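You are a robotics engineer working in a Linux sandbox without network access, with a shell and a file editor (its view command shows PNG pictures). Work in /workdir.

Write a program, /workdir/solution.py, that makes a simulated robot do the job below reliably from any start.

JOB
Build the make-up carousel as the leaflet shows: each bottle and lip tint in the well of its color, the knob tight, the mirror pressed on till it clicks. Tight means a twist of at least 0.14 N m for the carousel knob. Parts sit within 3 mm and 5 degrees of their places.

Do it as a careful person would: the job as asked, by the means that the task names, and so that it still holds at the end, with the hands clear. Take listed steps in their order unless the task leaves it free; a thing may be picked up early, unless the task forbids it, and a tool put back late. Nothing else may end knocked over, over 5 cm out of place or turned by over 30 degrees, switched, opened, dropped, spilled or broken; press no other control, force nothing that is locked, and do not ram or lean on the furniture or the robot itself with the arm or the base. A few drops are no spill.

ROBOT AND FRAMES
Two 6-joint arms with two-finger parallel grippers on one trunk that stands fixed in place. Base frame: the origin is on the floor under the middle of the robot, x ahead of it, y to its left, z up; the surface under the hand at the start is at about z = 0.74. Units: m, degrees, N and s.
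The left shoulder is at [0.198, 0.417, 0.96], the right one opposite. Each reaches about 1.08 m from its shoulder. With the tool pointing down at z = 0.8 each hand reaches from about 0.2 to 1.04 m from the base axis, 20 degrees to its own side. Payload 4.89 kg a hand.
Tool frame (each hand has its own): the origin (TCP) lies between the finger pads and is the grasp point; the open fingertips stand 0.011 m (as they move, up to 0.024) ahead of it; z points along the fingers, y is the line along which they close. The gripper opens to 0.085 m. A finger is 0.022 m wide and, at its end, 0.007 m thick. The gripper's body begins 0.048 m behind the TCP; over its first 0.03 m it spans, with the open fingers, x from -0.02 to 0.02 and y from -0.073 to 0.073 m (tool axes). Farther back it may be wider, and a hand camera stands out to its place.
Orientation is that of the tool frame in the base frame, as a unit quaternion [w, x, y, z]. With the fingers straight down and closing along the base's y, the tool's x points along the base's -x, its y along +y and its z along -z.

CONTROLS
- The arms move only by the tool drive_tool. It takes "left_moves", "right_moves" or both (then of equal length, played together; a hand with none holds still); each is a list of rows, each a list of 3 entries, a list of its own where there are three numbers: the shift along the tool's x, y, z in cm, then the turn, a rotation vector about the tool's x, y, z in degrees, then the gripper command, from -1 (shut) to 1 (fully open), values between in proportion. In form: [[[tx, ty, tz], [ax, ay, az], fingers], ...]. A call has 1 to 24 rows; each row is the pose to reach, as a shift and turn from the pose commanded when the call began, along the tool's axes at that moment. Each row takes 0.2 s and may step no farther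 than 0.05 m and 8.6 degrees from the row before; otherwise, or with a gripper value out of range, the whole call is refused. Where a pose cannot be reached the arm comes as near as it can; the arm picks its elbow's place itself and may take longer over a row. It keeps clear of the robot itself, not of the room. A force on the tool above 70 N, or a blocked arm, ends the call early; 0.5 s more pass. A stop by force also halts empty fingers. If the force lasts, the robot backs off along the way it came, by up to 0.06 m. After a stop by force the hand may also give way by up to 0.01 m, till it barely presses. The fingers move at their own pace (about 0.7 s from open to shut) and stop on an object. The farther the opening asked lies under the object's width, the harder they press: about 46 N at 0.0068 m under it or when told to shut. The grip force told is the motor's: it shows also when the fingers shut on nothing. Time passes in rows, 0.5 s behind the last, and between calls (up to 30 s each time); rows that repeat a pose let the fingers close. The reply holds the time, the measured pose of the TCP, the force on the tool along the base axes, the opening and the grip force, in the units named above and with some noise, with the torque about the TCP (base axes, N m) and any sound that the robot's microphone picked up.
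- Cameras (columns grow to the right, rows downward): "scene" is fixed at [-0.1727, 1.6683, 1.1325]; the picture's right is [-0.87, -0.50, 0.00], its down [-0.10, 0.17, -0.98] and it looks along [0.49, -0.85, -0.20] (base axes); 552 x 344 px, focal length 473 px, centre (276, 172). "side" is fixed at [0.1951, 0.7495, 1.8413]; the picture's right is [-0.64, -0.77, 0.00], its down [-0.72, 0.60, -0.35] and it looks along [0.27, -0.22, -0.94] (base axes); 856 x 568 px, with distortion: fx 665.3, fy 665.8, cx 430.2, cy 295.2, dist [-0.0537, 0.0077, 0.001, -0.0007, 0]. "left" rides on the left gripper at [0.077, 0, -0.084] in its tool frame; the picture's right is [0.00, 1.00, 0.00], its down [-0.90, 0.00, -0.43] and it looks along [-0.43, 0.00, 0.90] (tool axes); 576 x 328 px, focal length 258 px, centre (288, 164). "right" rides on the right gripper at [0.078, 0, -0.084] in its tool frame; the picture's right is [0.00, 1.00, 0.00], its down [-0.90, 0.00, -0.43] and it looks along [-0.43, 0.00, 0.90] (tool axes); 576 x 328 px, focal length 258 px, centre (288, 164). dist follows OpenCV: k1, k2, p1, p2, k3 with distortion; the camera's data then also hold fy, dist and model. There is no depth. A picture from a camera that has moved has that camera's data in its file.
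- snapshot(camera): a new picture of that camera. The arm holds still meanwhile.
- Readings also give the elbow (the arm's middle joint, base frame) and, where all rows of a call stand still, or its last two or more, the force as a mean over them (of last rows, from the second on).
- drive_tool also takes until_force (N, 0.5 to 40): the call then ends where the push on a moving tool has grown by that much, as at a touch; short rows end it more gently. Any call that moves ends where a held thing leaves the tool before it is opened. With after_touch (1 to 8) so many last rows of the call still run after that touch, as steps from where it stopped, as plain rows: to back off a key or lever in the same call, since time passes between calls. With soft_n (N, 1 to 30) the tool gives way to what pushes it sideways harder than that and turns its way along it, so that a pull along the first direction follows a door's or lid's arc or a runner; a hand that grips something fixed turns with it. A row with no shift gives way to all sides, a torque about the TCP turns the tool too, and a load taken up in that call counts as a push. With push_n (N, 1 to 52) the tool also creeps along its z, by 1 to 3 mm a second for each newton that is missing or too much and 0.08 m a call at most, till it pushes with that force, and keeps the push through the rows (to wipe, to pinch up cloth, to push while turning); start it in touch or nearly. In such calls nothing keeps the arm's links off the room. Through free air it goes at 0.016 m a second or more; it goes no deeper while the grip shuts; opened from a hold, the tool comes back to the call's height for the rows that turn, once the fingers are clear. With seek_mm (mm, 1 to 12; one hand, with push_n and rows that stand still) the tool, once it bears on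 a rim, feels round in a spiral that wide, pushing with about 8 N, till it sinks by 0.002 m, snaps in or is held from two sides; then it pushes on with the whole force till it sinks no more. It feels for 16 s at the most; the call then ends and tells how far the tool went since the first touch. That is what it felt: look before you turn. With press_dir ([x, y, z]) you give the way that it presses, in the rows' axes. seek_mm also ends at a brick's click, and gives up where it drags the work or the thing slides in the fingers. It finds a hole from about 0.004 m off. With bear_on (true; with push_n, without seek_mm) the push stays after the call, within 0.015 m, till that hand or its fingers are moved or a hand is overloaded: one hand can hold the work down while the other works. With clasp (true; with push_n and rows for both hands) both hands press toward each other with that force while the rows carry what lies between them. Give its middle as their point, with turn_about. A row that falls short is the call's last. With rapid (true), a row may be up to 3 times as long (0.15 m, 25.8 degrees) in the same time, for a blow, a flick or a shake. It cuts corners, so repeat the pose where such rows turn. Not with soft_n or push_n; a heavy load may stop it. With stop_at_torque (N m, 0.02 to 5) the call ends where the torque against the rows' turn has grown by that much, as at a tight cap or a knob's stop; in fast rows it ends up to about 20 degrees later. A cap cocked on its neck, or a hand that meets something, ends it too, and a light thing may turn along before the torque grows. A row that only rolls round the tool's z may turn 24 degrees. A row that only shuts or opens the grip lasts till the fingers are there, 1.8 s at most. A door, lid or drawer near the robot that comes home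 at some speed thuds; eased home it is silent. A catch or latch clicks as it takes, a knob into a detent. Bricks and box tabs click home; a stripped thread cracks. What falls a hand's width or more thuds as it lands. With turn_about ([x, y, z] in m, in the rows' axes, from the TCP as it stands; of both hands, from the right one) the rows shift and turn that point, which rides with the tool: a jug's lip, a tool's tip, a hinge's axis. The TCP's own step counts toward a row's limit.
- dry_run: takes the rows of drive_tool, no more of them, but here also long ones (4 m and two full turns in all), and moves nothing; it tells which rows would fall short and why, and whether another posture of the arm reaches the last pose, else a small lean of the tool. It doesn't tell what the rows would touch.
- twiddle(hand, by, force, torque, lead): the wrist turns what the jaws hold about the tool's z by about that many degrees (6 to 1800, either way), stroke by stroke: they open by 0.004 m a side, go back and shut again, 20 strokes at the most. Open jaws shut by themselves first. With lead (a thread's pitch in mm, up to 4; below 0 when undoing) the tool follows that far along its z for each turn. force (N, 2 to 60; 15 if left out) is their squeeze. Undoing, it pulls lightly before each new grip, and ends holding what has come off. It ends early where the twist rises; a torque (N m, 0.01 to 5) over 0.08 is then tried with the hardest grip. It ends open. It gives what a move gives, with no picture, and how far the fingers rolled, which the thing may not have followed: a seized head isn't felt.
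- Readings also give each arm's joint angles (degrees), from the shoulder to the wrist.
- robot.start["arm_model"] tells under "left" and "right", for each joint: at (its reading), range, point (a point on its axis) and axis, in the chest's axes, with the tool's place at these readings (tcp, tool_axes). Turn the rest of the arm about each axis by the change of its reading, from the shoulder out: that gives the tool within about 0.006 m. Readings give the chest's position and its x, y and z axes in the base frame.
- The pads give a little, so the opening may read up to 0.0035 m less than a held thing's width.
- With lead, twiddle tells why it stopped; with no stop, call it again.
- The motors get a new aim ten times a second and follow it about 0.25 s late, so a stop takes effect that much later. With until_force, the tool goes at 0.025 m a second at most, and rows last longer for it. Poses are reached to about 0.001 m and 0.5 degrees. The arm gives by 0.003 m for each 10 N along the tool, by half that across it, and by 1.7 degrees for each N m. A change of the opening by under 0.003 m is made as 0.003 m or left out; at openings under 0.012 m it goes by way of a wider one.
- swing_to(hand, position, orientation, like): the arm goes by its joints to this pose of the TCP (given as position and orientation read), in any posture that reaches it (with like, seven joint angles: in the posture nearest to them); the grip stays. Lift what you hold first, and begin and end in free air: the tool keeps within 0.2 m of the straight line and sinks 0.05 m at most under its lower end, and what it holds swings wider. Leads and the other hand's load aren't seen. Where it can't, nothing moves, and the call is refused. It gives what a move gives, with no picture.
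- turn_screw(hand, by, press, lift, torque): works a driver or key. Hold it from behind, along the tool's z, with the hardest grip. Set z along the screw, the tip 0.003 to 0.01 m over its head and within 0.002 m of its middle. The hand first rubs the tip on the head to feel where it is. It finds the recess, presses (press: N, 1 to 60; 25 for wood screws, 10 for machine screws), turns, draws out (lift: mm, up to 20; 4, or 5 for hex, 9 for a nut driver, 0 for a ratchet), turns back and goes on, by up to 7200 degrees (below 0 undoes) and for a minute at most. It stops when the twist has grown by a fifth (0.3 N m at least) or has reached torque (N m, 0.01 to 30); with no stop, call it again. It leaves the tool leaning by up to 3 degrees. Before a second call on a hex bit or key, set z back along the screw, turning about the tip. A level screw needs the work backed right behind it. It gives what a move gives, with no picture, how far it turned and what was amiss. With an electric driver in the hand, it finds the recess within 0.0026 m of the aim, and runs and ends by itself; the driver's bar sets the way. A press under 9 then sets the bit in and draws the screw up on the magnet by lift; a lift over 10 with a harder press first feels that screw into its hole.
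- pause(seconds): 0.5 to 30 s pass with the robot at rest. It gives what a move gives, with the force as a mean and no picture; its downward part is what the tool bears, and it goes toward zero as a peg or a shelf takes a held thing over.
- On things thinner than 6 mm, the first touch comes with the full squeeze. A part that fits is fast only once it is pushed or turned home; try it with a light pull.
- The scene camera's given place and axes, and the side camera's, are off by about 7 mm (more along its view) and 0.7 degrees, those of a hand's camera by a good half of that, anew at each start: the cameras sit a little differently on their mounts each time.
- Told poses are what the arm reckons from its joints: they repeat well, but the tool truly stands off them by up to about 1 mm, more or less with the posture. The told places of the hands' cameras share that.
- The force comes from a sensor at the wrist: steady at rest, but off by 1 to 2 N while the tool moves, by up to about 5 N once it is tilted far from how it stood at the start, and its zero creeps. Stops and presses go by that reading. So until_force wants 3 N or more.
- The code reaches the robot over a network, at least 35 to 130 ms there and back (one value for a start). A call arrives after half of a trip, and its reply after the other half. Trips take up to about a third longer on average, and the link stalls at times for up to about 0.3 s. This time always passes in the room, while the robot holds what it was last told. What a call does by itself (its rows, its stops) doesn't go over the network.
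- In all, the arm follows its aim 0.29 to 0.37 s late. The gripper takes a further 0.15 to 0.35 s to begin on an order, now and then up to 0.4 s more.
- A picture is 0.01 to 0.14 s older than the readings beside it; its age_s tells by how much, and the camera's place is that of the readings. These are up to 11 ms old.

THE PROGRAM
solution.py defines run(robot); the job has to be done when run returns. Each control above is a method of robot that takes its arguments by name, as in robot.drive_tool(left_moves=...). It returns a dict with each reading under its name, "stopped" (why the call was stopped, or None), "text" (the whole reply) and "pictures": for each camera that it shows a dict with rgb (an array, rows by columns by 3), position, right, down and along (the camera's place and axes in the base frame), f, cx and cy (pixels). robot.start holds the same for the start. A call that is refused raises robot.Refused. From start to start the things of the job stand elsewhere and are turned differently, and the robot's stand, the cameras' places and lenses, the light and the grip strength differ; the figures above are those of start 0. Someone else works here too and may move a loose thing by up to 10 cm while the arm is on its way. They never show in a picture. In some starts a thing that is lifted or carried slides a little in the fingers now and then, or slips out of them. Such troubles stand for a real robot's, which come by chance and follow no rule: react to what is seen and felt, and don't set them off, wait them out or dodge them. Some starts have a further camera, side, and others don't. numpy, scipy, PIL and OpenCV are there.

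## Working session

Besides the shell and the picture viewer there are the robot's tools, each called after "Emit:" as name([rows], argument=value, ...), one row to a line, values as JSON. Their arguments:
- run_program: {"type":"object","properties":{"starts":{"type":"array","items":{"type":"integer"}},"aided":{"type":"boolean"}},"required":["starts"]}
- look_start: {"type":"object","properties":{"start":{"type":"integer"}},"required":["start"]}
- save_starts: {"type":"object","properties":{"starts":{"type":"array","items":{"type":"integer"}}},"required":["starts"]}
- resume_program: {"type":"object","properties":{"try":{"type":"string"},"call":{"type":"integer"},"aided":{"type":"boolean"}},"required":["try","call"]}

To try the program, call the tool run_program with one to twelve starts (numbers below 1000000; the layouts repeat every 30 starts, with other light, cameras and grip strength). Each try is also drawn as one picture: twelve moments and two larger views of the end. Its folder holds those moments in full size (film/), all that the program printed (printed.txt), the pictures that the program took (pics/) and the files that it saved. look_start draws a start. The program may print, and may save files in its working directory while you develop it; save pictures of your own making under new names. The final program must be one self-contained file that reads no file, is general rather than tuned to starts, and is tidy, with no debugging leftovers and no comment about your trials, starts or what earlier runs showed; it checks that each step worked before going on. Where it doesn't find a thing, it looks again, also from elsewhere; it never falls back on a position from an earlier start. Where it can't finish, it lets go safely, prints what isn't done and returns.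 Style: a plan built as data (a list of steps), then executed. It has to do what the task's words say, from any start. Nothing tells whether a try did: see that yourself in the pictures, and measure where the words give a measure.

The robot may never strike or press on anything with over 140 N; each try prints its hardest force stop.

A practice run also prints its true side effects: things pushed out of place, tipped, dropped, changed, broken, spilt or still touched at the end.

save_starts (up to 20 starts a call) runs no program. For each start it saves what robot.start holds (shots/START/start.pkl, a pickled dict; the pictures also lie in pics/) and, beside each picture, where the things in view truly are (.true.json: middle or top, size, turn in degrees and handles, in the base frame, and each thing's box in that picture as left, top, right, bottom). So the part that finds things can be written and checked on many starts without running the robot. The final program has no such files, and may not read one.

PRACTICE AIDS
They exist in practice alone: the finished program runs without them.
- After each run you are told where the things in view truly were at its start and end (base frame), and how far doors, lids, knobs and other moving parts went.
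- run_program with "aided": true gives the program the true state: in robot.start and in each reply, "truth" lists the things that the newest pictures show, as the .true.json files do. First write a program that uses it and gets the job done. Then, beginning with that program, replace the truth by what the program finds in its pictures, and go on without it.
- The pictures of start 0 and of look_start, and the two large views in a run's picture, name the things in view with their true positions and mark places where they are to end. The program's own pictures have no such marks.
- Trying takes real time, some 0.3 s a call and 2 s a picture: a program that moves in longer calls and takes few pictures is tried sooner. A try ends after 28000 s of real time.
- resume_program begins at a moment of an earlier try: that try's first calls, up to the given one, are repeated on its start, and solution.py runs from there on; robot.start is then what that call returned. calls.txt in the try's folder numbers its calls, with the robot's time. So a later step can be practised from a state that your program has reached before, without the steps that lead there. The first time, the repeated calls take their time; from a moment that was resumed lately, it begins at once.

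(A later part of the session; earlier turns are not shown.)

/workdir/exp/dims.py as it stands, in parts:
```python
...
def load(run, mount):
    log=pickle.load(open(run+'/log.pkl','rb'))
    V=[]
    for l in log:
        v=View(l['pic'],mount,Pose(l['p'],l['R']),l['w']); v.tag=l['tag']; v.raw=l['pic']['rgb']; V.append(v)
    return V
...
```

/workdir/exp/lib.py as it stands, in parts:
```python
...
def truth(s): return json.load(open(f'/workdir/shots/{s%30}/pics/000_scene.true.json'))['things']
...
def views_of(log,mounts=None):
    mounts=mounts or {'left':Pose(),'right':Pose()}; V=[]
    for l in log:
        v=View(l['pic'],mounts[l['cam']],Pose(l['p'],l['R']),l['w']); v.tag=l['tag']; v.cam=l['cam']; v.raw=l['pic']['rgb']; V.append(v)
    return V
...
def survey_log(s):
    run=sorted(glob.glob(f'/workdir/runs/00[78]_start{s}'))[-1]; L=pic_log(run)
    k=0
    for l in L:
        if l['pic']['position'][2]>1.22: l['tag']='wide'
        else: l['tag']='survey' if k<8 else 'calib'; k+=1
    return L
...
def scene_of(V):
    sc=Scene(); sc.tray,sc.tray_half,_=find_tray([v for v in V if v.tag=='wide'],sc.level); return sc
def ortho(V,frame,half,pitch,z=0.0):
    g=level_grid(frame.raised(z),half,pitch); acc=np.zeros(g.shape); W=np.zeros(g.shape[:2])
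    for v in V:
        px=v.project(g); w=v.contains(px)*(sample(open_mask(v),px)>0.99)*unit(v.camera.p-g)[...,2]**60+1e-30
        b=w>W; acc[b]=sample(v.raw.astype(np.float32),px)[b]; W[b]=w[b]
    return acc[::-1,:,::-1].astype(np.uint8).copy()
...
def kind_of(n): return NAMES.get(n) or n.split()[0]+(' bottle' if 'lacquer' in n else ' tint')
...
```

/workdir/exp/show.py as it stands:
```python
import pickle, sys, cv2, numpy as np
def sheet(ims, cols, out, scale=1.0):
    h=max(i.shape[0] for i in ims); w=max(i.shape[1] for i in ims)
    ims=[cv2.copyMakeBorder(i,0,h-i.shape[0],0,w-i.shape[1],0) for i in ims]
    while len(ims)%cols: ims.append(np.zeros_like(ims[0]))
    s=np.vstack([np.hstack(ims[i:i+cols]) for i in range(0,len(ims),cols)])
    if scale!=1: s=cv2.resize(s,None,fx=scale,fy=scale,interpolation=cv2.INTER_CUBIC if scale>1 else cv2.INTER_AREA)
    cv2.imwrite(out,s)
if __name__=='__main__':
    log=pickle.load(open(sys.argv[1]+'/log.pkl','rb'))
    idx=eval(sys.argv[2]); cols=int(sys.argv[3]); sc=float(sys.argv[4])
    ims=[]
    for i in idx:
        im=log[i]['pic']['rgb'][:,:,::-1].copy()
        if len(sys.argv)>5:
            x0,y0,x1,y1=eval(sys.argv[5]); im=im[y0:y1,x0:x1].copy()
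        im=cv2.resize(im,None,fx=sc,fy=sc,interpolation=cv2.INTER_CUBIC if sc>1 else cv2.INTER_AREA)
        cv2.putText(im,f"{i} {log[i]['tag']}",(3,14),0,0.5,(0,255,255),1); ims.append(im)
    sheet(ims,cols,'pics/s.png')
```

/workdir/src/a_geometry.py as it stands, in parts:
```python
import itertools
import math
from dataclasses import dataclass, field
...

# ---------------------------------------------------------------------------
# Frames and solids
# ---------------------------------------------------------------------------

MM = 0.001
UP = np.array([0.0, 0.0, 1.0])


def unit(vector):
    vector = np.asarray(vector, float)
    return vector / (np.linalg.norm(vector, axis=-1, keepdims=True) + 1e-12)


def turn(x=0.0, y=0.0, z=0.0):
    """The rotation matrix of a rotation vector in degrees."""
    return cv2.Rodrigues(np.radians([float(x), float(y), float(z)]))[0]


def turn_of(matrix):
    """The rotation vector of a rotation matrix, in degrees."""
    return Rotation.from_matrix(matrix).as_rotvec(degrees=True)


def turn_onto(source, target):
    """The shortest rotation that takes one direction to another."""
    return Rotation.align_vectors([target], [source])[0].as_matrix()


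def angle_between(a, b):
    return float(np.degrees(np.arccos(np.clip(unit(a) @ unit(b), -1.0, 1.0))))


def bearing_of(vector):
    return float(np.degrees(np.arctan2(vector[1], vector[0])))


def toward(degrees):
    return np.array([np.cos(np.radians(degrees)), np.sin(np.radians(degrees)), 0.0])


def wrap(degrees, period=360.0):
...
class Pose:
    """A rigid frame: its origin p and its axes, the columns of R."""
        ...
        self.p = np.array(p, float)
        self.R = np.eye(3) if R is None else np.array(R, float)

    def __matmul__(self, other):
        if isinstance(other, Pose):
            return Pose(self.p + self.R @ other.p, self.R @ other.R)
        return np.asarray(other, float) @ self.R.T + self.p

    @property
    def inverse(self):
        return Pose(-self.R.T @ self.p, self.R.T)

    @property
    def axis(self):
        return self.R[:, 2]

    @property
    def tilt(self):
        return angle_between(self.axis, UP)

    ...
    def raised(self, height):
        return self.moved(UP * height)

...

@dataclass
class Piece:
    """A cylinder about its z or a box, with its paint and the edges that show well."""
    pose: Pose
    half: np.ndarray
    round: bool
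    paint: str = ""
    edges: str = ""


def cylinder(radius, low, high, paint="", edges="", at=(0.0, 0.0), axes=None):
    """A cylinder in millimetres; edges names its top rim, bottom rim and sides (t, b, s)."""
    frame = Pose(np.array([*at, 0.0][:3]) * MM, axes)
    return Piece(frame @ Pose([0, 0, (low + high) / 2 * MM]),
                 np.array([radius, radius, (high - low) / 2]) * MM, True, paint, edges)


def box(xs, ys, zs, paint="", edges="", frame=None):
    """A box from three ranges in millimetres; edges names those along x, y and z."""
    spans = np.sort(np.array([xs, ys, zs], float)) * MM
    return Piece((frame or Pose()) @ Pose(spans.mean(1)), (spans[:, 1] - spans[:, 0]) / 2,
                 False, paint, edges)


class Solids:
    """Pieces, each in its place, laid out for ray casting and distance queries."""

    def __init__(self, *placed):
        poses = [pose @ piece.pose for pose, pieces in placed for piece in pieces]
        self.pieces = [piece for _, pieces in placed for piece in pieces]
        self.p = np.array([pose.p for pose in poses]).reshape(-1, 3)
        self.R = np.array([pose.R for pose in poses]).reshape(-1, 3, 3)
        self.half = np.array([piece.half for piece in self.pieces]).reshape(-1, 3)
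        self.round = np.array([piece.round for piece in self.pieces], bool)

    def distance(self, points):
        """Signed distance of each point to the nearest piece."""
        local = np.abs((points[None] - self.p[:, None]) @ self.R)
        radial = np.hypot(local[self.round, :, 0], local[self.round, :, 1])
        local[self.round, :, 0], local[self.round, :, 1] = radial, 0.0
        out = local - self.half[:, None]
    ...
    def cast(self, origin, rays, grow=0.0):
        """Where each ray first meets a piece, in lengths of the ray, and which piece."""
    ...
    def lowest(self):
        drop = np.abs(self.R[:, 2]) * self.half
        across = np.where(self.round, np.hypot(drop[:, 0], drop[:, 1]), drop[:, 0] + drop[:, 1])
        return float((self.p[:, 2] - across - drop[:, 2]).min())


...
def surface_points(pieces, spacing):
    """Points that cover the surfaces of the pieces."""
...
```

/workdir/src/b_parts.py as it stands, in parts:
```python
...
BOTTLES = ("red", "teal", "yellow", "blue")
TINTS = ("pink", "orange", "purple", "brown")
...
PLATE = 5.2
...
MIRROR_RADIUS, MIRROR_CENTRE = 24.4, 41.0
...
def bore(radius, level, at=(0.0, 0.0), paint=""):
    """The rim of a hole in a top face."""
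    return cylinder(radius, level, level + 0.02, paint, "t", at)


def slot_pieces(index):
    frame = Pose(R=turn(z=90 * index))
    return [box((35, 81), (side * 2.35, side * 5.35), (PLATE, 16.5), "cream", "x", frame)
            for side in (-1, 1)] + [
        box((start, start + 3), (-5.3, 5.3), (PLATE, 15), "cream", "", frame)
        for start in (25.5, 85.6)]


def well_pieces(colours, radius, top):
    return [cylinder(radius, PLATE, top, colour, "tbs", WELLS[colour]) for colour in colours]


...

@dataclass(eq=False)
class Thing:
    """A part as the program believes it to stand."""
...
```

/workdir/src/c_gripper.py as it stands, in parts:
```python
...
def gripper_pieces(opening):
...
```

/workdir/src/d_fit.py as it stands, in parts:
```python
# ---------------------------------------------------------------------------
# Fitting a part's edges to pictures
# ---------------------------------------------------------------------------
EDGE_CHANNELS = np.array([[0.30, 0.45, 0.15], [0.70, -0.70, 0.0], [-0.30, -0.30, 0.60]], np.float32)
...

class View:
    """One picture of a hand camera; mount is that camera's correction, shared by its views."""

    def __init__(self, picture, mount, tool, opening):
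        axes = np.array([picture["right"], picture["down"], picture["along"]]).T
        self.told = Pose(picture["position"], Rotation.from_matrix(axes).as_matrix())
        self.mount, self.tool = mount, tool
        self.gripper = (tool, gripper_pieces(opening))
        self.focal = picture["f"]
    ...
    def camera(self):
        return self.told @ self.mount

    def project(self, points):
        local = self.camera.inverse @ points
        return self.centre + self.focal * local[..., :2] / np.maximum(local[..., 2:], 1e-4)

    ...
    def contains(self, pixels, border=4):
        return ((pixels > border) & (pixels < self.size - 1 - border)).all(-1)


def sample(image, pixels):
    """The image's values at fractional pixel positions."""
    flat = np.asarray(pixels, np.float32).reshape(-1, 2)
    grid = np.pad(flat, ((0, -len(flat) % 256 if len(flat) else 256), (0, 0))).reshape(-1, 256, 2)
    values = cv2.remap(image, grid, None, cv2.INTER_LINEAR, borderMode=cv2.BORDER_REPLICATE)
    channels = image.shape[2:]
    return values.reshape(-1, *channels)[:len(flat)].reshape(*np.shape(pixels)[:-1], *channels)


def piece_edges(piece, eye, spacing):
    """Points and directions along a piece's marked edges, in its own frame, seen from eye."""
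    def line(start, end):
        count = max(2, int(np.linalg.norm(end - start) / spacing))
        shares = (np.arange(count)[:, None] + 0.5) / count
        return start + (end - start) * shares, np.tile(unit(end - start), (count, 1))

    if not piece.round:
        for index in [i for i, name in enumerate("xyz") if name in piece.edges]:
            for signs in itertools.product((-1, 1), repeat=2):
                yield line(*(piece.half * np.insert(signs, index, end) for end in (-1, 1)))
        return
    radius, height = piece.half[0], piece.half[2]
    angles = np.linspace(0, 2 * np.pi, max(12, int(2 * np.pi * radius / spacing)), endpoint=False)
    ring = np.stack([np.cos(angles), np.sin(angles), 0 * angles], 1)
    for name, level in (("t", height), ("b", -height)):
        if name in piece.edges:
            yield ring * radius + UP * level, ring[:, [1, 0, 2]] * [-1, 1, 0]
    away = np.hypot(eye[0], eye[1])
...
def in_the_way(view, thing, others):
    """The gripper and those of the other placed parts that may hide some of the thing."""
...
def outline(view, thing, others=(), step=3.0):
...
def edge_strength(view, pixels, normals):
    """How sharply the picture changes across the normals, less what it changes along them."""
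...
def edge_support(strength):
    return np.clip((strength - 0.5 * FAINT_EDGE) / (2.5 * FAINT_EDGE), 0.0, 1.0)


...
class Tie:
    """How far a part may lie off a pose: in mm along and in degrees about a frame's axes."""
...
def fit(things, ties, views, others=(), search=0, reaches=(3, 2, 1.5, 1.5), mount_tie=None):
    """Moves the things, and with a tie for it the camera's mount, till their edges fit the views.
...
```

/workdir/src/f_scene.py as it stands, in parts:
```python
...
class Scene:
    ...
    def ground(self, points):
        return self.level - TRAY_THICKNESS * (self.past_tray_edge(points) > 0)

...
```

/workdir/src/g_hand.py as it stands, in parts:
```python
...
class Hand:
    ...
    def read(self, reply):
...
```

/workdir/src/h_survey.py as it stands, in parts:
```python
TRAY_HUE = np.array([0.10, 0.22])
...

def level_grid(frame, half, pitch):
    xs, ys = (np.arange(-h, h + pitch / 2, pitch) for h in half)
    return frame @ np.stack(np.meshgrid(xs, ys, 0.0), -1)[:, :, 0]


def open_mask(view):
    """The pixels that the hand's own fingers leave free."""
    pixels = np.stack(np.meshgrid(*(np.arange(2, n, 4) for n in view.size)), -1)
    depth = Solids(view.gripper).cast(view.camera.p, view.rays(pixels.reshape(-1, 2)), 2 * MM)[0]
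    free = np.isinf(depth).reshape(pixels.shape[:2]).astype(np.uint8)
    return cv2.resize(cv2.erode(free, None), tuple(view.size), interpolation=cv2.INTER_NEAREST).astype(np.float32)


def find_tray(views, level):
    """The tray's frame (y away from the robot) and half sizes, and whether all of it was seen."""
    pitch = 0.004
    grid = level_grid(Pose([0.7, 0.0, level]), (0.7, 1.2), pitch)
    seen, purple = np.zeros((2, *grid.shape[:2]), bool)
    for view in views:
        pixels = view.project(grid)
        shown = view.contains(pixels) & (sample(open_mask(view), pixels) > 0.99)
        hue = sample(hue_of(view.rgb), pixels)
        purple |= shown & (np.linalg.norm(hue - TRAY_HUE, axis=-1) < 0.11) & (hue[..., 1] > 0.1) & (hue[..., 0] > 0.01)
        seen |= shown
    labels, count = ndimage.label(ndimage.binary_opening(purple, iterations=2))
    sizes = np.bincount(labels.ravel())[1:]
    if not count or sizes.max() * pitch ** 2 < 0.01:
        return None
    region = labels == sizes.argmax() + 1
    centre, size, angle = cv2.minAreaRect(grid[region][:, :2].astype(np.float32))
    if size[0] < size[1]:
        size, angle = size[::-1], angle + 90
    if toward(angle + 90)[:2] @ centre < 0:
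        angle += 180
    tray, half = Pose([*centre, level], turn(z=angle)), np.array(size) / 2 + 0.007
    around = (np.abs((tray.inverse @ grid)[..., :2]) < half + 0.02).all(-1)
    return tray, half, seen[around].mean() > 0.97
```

View /workdir/pics/s.png

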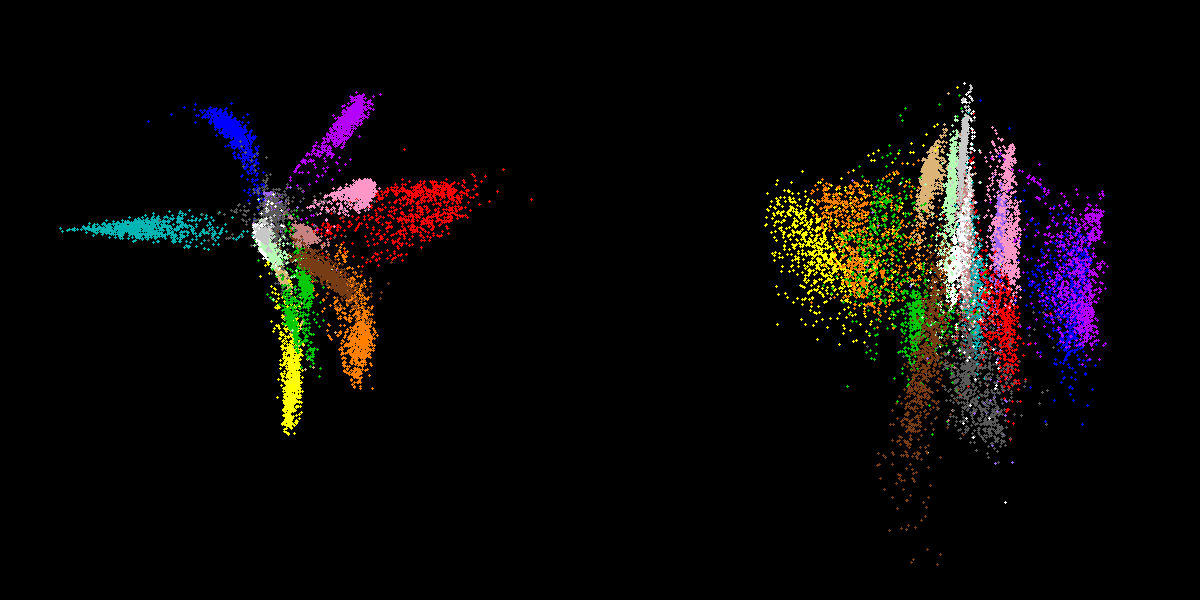

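```bash
cd /workdir && python3 - <<'EOF'
s=open('src/h_survey.py').read()
i=s.index('def level_grid'); j=s.index('def open_mask'); k=s.index('def find_tray')
open('old/h_survey0.py','w').write(s)
open('src/h_search.py','w').write('''# ---------------------------------------------------------------------------
# Finding the tray and the parts in pictures
# ---------------------------------------------------------------------------

SEARCH_PITCH = 3 * MM
FOUND = 0.55


def level_grid(frame, half, pitch):
    xs, ys = (np.arange(-h, h + pitch / 2, pitch) for h in half)
    return frame @ np.stack(np.meshgrid(xs, ys, 0.0), -1)[:, :, 0]


def find_tray(views, level):
    """The tray's frame (y away from the robot) and half sizes, and whether all of it was seen."""
    pitch = 0.004
    grid = level_grid(Pose([0.7, 0.0, level]), (0.7, 1.2), pitch)
    seen, purple = np.zeros((2, *grid.shape[:2]), bool)
    for view in views:
        pixels = view.project(grid)
        shown = view.contains(pixels) & (sample(view.uncovered(), pixels) > 0.99)
        purple |= shown & (sample(view.paint("tray"), pixels) > 0.3)
        seen |= shown
    labels, count = ndimage.label(ndimage.binary_opening(purple, iterations=2))
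    sizes = np.bincount(labels.ravel())[1:]
    if not count or sizes.max() * pitch ** 2 < 0.01:
        return None
    region = labels == sizes.argmax() + 1
    centre, size, angle = cv2.minAreaRect(grid[region][:, :2].astype(np.float32))
    if size[0] < size[1]:
        size, angle = size[::-1], angle + 90
    if toward(angle + 90)[:2] @ centre < 0:
        angle += 180
    tray, half = Pose([*centre, level], turn(z=angle)), np.array(size) / 2 + 0.007
    around = (np.abs((tray.inverse @ grid)[..., :2]) < half + 0.02).all(-1)
    return tray, half, seen[around].mean() > 0.97


@functools.cache
def probes(kind):
    """Points just inside the part, which have their piece's paint, and just outside, which don't."""
    shape, groups = SHAPES[kind], {}
    for piece in shape.pieces:
        if piece.paint:
            skin = piece.pose.inverse @ surface_points([piece], 5 * MM)
            inside = piece.pose @ (skin * np.maximum(1 - 2 * MM / piece.half, 0.0))
            outside = piece.pose @ (skin * (1 + 5 * MM / piece.half))
            outside = outside[Solids((Pose(), shape.pieces)).distance(outside) > 3 * MM]
            groups.setdefault((piece.paint, 1.0), []).extend(inside)
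            groups.setdefault((piece.paint, -0.6), []).extend(outside)
    chance = np.random.default_rng(0)
    return {key: chance.permutation(points)[:40] for key, points in groups.items() if points}


class PaintVolume:
    """How strongly the views agree on a paint at each place over the table."""

    def __init__(self, scene, views, known, region=None):
        centre, half = region or (scene.tray.p, scene.tray_half + (0.14, 0.12))
        self.scene, self.views = scene, views
        self.grid = level_grid(Pose(centre, scene.tray.R), half, SEARCH_PITCH)
        self.grid[..., 2] = scene.ground(self.grid)
        self.masks = [view.uncovered(known) for view in views]
        self.layers = {}

    def layer(self, paint, index):
        if (paint, index) not in self.layers:
            points = (self.grid + UP * index * SEARCH_PITCH).astype(np.float32)
            total, count = np.zeros((2, *points.shape[:2]), np.float32)
            for view, mask in zip(self.views, self.masks):
                pixels = view.project(points).astype(np.float32)
                shown = cv2.remap(mask, pixels, None, cv2.INTER_NEAREST)
                total += shown * cv2.remap(view.paint(paint), pixels, None, cv2.INTER_LINEAR)
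                count += shown
            self.layers[paint, index] = np.pad((total / (count + 0.3)) ** 1.5, 40)
        return self.layers[paint, index]

    def match(self, kind, stance):
        """For each place of the grid, how well the part in that stance explains the paints."""
        rows, columns = self.grid.shape[:2]
        merit = np.zeros((rows, columns), np.float32)
        for (paint, sign), points in probes(kind).items():
            cells = np.round((stance @ points) / SEARCH_PITCH).astype(int)
            cells = cells[(cells[:, 2] >= 0) & (cells[:, 2] < 26)] + (40, 40, 0)
            for x, y, z in cells:
                merit += self.layer(paint, z)[y:y + rows, x:x + columns] * np.float32(sign / len(cells))
        return merit / len({paint for paint, _ in probes(kind)})

    def seeds(self, kind, stance, count):
        """The likeliest poses of the part in one stance."""
        shape = SHAPES[kind]
        period = shape.symmetry if stance.tilt < 1 else 180 if shape.flips else 360
        yaws = np.arange(0, max(period, 1), 10)
        stances = [Pose(R=turn(z=yaw)) @ stance for yaw in yaws]
        merits = np.array([self.match(kind, each) for each in stances])
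        best = merits.max(0)
        peaks = np.argwhere((best == ndimage.maximum_filter(best, 7)) & (best > max(0.04, 0.4 * best.max())))
        return [Pose(self.grid[y, x], self.scene.tray.R) @ stances[merits[:, y, x].argmax()]
                for y, x in sorted(peaks, key=lambda peak: -best[tuple(peak)])[:count]]


def agreement(thing, views, others):
    """How well the pictures bear out the thing's edges and paints, from 0 to 1."""
    around = [other.placed for other in others if other is not thing]
    supports, paints = [], {}
    for view in views:
        edges = outline(view, thing, around)
        if len(edges.points) < 10 or edges.share < 0.25:
            continue
        across = np.array([-0.6, 0.0, 0.6])[:, None, None] * edges.normals
        supports.extend(edge_support(edge_strength(view, edges.pixels + across, edges.normals).max(0)))
        pixels = view.pixels_around(thing, 22)
        rays = view.rays(pixels)
        depth, index = Solids(thing.placed).cast(view.camera.p, rays)
        shown = depth < in_the_way(view, thing, around).cast(view.camera.p, rays, MM)[0]
        for number, piece in enumerate(thing.shape.pieces):
            if piece.paint and (shown & (index == number)).any():
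                paints.setdefault(piece.paint, []).extend(
                    sample(view.paint(piece.paint), pixels[shown & (index == number)]))
    if not paints:
        return 0.0
    colour = np.average([np.mean(values) for values in paints.values()],
                        weights=[np.sqrt(len(values)) for values in paints.values()])
    return float(np.mean(supports) ** 0.6 * colour ** 0.4)


def overlap(a, b):
    """Whether two things take up much of the same room."""
    small, large = sorted((a, b), key=lambda thing: thing.shape.extent)
    if np.linalg.norm(a.middle - b.middle) > a.shape.extent + b.shape.extent:
        return False
    return (Solids(large.placed).distance(small.pose @ small.shape.cloud[::3]) < 1.5 * MM).mean() > 0.25


def resting_tie(thing, views):
    """A resting part's freedom in a fit: several views may also tell its height and tilt."""
    if len(views) < 3:
        return Tie(thing.pose, (6, 6, 0.7), (0.3, 0.3, 10), Pose(thing.middle))
    return Tie(thing.pose, (6, 6, 3), (5, 5, 10), Pose(thing.middle))


def search(scene, views, kinds, known, region=None, least=FOUND):
    """The things of these kinds that the views show beside the known ones, best first."""
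    volume, candidates = PaintVolume(scene, views, known, region), []
    for kind in dict.fromkeys(kinds):
        for stance in SHAPES[kind].stances():
            for pose in volume.seeds(kind, stance, kinds.count(kind) + 2):
                thing = Thing(kind, pose)
                if any(overlap(thing, other) for other in known):
                    continue
                fit([thing], [resting_tie(thing, views)], views, known, search=4, reaches=(2.5, 2, 1.5))
                thing.score = agreement(thing, views, known)
                candidates.append(thing)
    found = []
    for thing in sorted(candidates, key=lambda thing: -thing.score):
        wanted = kinds.count(thing.kind) > sum(other.kind == thing.kind for other in found)
        if wanted and thing.score > least and not any(overlap(thing, other) for other in [*found, *known]):
            found.append(thing)
    search.candidates = candidates
    return found


''')
import os; os.remove('src/h_survey.py')
s=open('src/d_fit.py').read()
i=s.index('class View:'); j=s.index('    @property\n    def camera')
s=s[:i]+'''TRAY_HUE = np.array([0.08, 0.23])

# Each paint against the tray: its palest and deepest hue, the spread about them, its brightness.
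PAINTS = {
    "tray": ((0.0, -0.04), (0.0, 0.02), 0.04, (-0.9, 0.4)),
    "shade": ((0.0, -0.12), (0.0, 0.0), 0.06, (-1.6, -0.4)),
    "marble": ((-0.06, -0.20), (-0.05, -0.27), 0.04, (0.15, 1.2)),
    "cream": ((-0.03, -0.29), (0.01, -0.37), 0.04, (-0.2, 0.9)),
    "steel": ((-0.06, -0.20), (-0.04, -0.34), 0.04, (-0.6, 1.0)),
    "black": ((-0.03, -0.10), (-0.03, -0.30), 0.09, (-2.5, -0.6)),
    "rose": ((0.19, -0.21), (0.27, -0.25), 0.05, (-0.7, 0.7)),
    "gold": ((0.22, -0.45), (0.13, -0.90), 0.07, (-1.1, 0.9)),
    "red": ((0.85, -0.15), (1.90, -0.05), 0.13, (-1.6, -0.1)),
    "teal": ((-0.50, -0.18), (-2.00, -0.24), 0.12, (-1.4, 0.4)),
    "yellow": ((0.14, -1.00), (0.13, -2.30), 0.09, (-0.8, 0.5)),
    "blue": ((-0.17, 0.30), (-0.55, 0.80), 0.11, (-1.5, 0.3)),
    "pink": ((0.45, 0.00), (0.78, 0.10), 0.08, (-0.6, 0.7)),
    "orange": ((0.55, -0.75), (0.70, -1.40), 0.11, (-0.8, 0.5)),
    "purple": ((0.38, 0.35), (0.70, 0.85), 0.11, (-1.4, 0.4)),
    "brown": ((0.30, -0.42), (0.50, -0.60), 0.06, (-1.7, -0.15)),
}


@dataclass
class Camera:
    """What is learnt about a hand's camera: how it sits on its mount and how it shows the tray."""
    mount: Pose = field(default_factory=Pose)
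    tray_colour: np.ndarray = field(default_factory=lambda: np.append(TRAY_HUE, 4.7))
    calibrated: bool = False


class View:
    """One picture of a hand's camera."""

    def __init__(self, picture, device, tool, opening):
        axes = np.array([picture["right"], picture["down"], picture["along"]]).T
        self.told = Pose(picture["position"], Rotation.from_matrix(axes).as_matrix())
        self.mount = device.mount
        self.gripper = (tool, gripper_pieces(opening))
        self.focal = picture["f"]
        self.centre = np.array([picture["cx"], picture["cy"]]) - 0.5
        rgb = cv2.GaussianBlur(np.asarray(picture["rgb"], np.float32), (0, 0), 0.7)
        self.channels = rgb @ EDGE_CHANNELS.T
        self.size = np.array(rgb.shape[1::-1])
        logs = np.log(rgb + 6)
        colour = np.dstack([logs[..., [0, 2]] - logs[..., 1:2], np.log(rgb.mean(2) + 6)])
        on_tray = (np.linalg.norm(colour[..., :2] - TRAY_HUE, axis=2) < 0.1) & (colour[..., 2] > 3.9)
        if on_tray.mean() > 0.05:
            device.tray_colour = np.median(colour[on_tray], 0)
        self.colour = colour - device.tray_colour.astype(np.float32)
        self.paints = {}

'''+s[j:]
s=s.replace('''        return ((pixels > border) & (pixels < self.size - 1 - border)).all(-1)
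''','''        return ((pixels > border) & (pixels < self.size - 1 - border)).all(-1)

    def paint(self, name):
        """How much each pixel looks like the paint, from 0 to 1."""
        if name not in self.paints:
            pale, deep, spread, (dark, bright) = PAINTS[name]
            hue, span = self.colour[..., :2] - np.float32(pale), np.float32(deep) - np.float32(pale)
            off = hue - np.clip(hue @ span / (span @ span), 0, 1)[..., None] * span
            beyond = self.colour[..., 2] - np.clip(self.colour[..., 2], dark, bright)
            self.paints[name] = np.exp(-0.5 * ((off * off).sum(2) / spread ** 2 + (beyond / 0.15) ** 2))
        return self.paints[name]

    def pixels_around(self, thing, count):
        """A grid of about count by count pixels over the thing."""
        corners = self.project(thing.pose @ thing.shape.cloud[::5])
        low, high = np.maximum(corners.min(0) - 3, 1), np.minimum(corners.max(0) + 3, self.size - 2)
        step = max(1.0, np.sqrt(np.maximum(high - low, 0).prod()) / count)
        return np.stack(np.meshgrid(*(np.arange(a, b, step) for a, b in zip(low, high))), -1).reshape(-1, 2)

    def uncovered(self, things=()):
        """A mask of the pixels that neither the hand's own fingers nor these things cover."""
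        mask = np.ones(self.size[::-1], np.float32)
        for pose, pieces in [self.gripper] + [thing.placed for thing in things]:
            for piece in pieces:
                local = (self.camera.inverse @ pose) @ piece.corners(MM)
                if local[:, 2].min() > 0.005:
                    corners = self.centre + self.focal * local[:, :2] / local[:, 2:]
                    cv2.fillConvexPoly(mask, cv2.convexHull(corners.round().astype(np.int32)), 0.0)
        return mask
''')
s=s.replace('# Fitting a part\'s edges to pictures','# Pictures, and fitting a part\'s edges to them')
open('src/d_fit.py','w').write(s)
s=open('src/a_geometry.py').read()
s=s.replace('import itertools\n','import functools\nimport itertools\n')
s=s.replace('''    edges: str = ""

''','''    edges: str = ""

    def corners(self, grow=0.0):
        """The corners of the box, or points round both rims of the cylinder."""
        return self.pose @ ((RIM_POINTS if self.round else BOX_CORNERS) * (self.half + grow))

''',1)
s=s.replace('''UP = np.array([0.0, 0.0, 1.0])
''','''UP = np.array([0.0, 0.0, 1.0])
BOX_CORNERS = np.array(list(itertools.product((-1.0, 1.0), repeat=3)))
RIM_POINTS = np.array([[np.cos(a), np.sin(a), z] for a in np.arange(20) * np.pi / 10 for z in (-1, 1)])
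''')
open('src/a_geometry.py','w').write(s)
s=open('src/b_parts.py').read()
i=s.index('@dataclass\nclass Shape'); j=s.index('@dataclass(eq=False)')
s=s[:i]+'''@dataclass
class Shape:
    """A kind of part.

    symmetry: the turn about its axis after which it looks the same, 0 for a round part.
    flips: either end may be up. tilts: the ways it can rest. perch: the height of its stand.
    """
    pieces: list
    height: float
    symmetry: float = 0.0
    flips: bool = False
    tilts: tuple = (0,)
    perch: float = 0.0

    def __post_init__(self):
        self.cloud = surface_points(self.pieces, 4 * MM)
        self.middle = UP * self.height / 2
        self.radius = float(np.hypot(self.cloud[:, 0], self.cloud[:, 1]).max())
        self.extent = float(np.linalg.norm(self.cloud - self.middle, axis=1).max())

    def stances(self):
        """Its poses at rest, with its middle over the origin."""
        poses = [Pose(-turn(x=tilt) @ self.middle, turn(x=tilt)) for tilt in self.tilts]
        poses = [pose.raised(-Solids((pose, self.pieces)).lowest()) for pose in poses]
        return [Pose() if pose.tilt < 1 else pose for pose in poses] + [Pose(UP * self.perch)] * (self.perch > 0)


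SHAPES = {
    "foot": Shape([cylinder(70, 0, 17.4, "marble", "tb"), cylinder(4.7, 17.4, 148, "", "s"),
                   cylinder(3.9, 148, 160.3, "", "ts")], 0.1615),
    "bearing": Shape([cylinder(23.8, 0, 8.6, "steel", "tb"), bore(5.1, 8.6)], 0.009),
    "large tier": Shape([cylinder(91.5, 0, PLATE, "cream", "t"), cylinder(12.6, PLATE, 33.6, "cream", "ts"),
                         bore(5.1, 33.6), *well_pieces(BOTTLES, 16.6, 15.0),
                         *[piece for i in range(4) for piece in slot_pieces(i)]], 0.034, 360),
    "divider": Shape([box((-28, 28), (-2, 2), (5, 45), "rose", "z"),
                      box((-23, 23), (-2, 2), (0, 50), "rose", "x")], 0.050, 180, True, (0, 90)),
    "spacer": Shape([cylinder(12.7, 0, 45.9, "gold", "tbs"), bore(6.7, 45.9)], 0.046, 0, True, (0, 90)),
    "small tier": Shape([cylinder(53.5, 0, PLATE, "cream", "t"), cylinder(12.8, PLATE, 37.7, "cream", "ts"),
                         bore(5.2, 37.7), *well_pieces(TINTS, 11.9, 16.0)], 0.038, 360),
    "washer": Shape([cylinder(12.8, 0, 1.5, "black", "t"), bore(4.4, 1.5)], 0.002, perch=0.0105),
    "knob": Shape([cylinder(14.9, 0, 15.7, "gold", "tbs"), cylinder(12, 15.7, 19.2, "gold"),
                   cylinder(4.8, 19.2, 29.2, "gold", "ts"), bore(4.2, -0.02)], 0.0295, tilts=(0, 90, 127)),
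    "mirror": Shape([cylinder(9.4, 0, 13.3, "gold", "tbs"), cylinder(5, 13.3, 18, "gold"),
                     cylinder(MIRROR_RADIUS, -2.7, 2.7, "gold", "tb", (0, 0, MIRROR_CENTRE), turn(x=90))],
                    0.0655, 180, tilts=(97,)),
    "cup": Shape([cylinder(12.3, 0, 6, "shade", "tb"), bore(9.6, 6)], 0.006),
    "peg": Shape([cylinder(3.8, 0, 12, "shade", "tbs")], 0.012),
}
SHAPES |= {f"{colour} bottle": Shape([cylinder(13.7, 1.5, 28, colour, "bs"), cylinder(11.5, 28, 33.6, colour),
                                      cylinder(7.85, 33.6, 61.3, "black", "tbs")], 0.062, tilts=(0, 90))
           for colour in BOTTLES}
SHAPES |= {f"{colour} tint": Shape([cylinder(8.5, 0, 22, "gold", "bs"), cylinder(9, 22, 65.4, colour, "tbs")],
                                   0.066, tilts=(0, 90))
           for colour in TINTS}


'''+s[j:]
open('src/b_parts.py','w').write(s)
s=open('exp/lib.py').read()
s=s.replace("v=View(l['pic'],mounts[l['cam']],","v=View(l['pic'],Camera(mounts[l['cam']]),").replace("sample(open_mask(v),px)","sample(v.uncovered(),px)")
open('exp/lib.py','w').write(s)
EOF
cat > exp/q.py <<'EOF'
from lib import *
BIG=['foot','large tier','small tier']+['divider']*4
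SMALL=[f'{c} bottle' for c in BOTTLES]+[f'{c} tint' for c in TINTS]+['mirror','spacer','knob','bearing','washer']
res={}
for s in eval(sys.argv[1]):
    t0=time.time(); V=views_of(survey_log(s)); sc=scene_of(V); S=[v for v in V if v.tag=='survey']
    big=search(sc,S,BIG,[],least=0.2); t1=time.time()
    fit(big,[Tie(t.pose,(8,8,1),(.1,.1,8)) for t in big],S,search=8,mount_tie=Tie(Pose(),[4]*3,[.5]*3))
    for t in big: t.score=agreement(t,S,big)
    small=search(sc,S,SMALL,big,least=0.2); C=search.candidates; t2=time.time()
    fix=search(sc,S,['cup']*4+['peg'],big+small,least=0.2)
    T=truth(s); txt=[]
    for t in big+small+fix:
        tt=[x for x in T if kind_of(x['name'])==t.kind]
        e=min([np.linalg.norm(t.middle-x['centre']) for x in tt],default=0)*1000
        nxt=max([c.score for c in C if c.kind==t.kind and np.linalg.norm(c.middle-t.middle)>0.012],default=0)
        if e>3 or t.score<0.72 or nxt>t.score-0.2 or 4<t.pose.tilt<80: txt.append('%s %.2f/%.2f e%.0f t%.0f'%(t.kind,t.score,nxt,e,t.pose.tilt))
    miss=[k for k in set(BIG+SMALL) if sum(t.kind==k for t in big+small)<(BIG+SMALL).count(k)]
    print(s,'%.0f+%.0f+%.0fs'%(t1-t0,t2-t1,time.time()-t2),'MISS',miss,'; '.join(txt),flush=True)
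    pickle.dump((S[0].mount.p,S[0].mount.R,[(t.kind,t.pose.p,t.pose.R,t.score) for t in big+small+fix]),open(f'pics/det{s}.pkl','wb'))
EOF
python3 exp/q.py "[0,25]" & python3 exp/q.py "[7,9]"; wait
```

```text
0 4+8+1s MISS [] large tier 0.87/0.00 e3 t1; divider 0.84/0.00 e5 t4; divider 0.88/0.00 e3 t3; divider 0.81/0.00 e4 t1; pink tint 0.85/0.34 e3 t1; bearing 0.83/0.64 e2 t0; spacer 0.76/0.53 e3 t0; red bottle 0.75/0.56 e3 t1; mirror 0.68/0.60 e0 t97; brown tint 0.67/0.36 e0 t1
7 4+8+1s MISS [] divider 0.89/0.00 e5 t1; divider 0.91/0.00 e4 t1; divider 0.89/0.00 e3 t3; pink tint 0.78/0.71 e2 t90; red bottle 0.77/0.58 e2 t0; knob 0.66/0.51 e0 t3; mirror 0.62/0.03 e0 t95; bearing 0.61/0.60 e418 t4; cup 0.85/0.00 e0 t5
9 4+7+1s MISS [] divider 0.86/0.00 e4 t0; foot 0.93/0.00 e4 t2; red bottle 0.74/0.58 e2 t0; spacer 0.73/0.61 e3 t87; cup 0.87/0.00 e0 t6; cup 0.85/0.00 e0 t4; cup 0.85/0.00 e0 t5; cup 0.83/0.00 e0 t4; peg 0.65/0.00 e0 t1
25 4+8+1s MISS [] large tier 0.91/0.00 e3 t1; foot 0.91/0.00 e4 t1; divider 0.85/0.00 e3 t1; divider 0.87/0.00 e3 t1; divider 0.85/0.00 e4 t1; divider 0.85/0.00 e11 t1; bearing 0.88/0.28 e3 t1; pink tint 0.85/0.41 e4 t0; blue bottle 0.84/0.36 e3 t0; purple tint 0.83/0.41 e4 t1; teal bottle 0.83/0.36 e4 t1; yellow bottle 0.82/0.36 e3 t0; orange tint 0.81/0.42 e3 t0; mirror 0.78/0.64 e0 t96; spacer 0.78/0.53 e3 t0; red bottle 0.75/0.36 e3 t0; brown tint 0.70/0.43 e0 t0; knob 0.65/0.55 e0 t130; cup 0.83/0.00 e0 t5; peg 0.67/0.00 e0 t1
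```

```bash
cd /workdir && cp exp/q.py exp/det.py && cat >> exp/lib.py <<'EOF'
def detected(s):
    p,R,T=pickle.load(open(f'/workdir/pics/det{s}.pkl','rb'))
    V=views_of(survey_log(s),{'left':Pose(p,R),'right':Pose()})
    return V,[Thing(k,Pose(a,b),c) for k,a,b,c in T]
def crop(v,t,others=(),S=None,size=150,draw=True,pad=1.3):
    c=v.project(t.middle); half=pad*v.focal*t.shape.extent/(v.camera.inverse@t.middle)[2]; S=size/2/half
    M=np.array([[S,0,(half-c[0])*S],[0,S,(half-c[1])*S]])
    im=cv2.warpAffine((255*(v.raw[:,:,::-1]/255.)**0.8).astype(np.uint8),M,(size,size),flags=cv2.INTER_CUBIC)
    if draw:
        e=outline(v,t,[o.placed for o in others if o is not t])
        for p in e.pixels@M[:,:2].T+M[:,2]: cv2.circle(im,(int(p[0]*16),int(p[1]*16)),12,(0,255,0),-1,cv2.LINE_AA,4)
    return im
def crops(V,t,T=(),n=4,**k):
    ok=[v for v in V if v.contains(v.project(t.middle),12) and (v.camera.inverse@t.middle)[2]>0 and outline(v,t).share>0.6]
    ok=sorted(ok,key=lambda v:np.linalg.norm(v.camera.p-t.middle))[:n]
    ims=[crop(v,t,T,**k) for v in ok]; sz=k.get('size',150)
    return ims+[np.zeros((sz,sz,3),np.uint8)]*(n-len(ims))
EOF
cat > exp/q.py <<'EOF'
from lib import *
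ims=[]
for s,kinds in ((7,['knob','mirror','washer']),(25,['knob','brown tint','peg']),(0,['mirror','knob','red bottle'])):
    V,T=detected(s); S=[v for v in V if v.tag=='survey']
    for k in kinds: ims+=crops(S,[t for t in T if t.kind==k][0],T,3)
V,T=detected(7); S=[v for v in V if v.tag=='survey']
b=[t for t in truth(7) if 'bearing' in t['name']][0]; print(b)
ims+=crops(S,Thing('bearing',Pose(np.array(b['centre'])-[0,0,.0045])),T,3,draw=False)+crops(S,[t for t in T if t.kind=='bearing'][0],T,3)
V,T=detected(25); S=[v for v in V if v.tag=='survey']
ims+=crops(S,[t for t in T if t.kind=='divider'][3],T,3)
sheet(ims,9,'pics/s.png')
EOF
python3 exp/q.py
```

```text
{'name': 'turntable bearing', 'centre': [0.782, 0.314, 0.752], 'size': [0.048, 0.048, 0.009], 'yaw': -51.0, 'tilt': 18, 'foot_top_z': [0.739, 0.764], 'box': [237, 280, 266, 306]}
```

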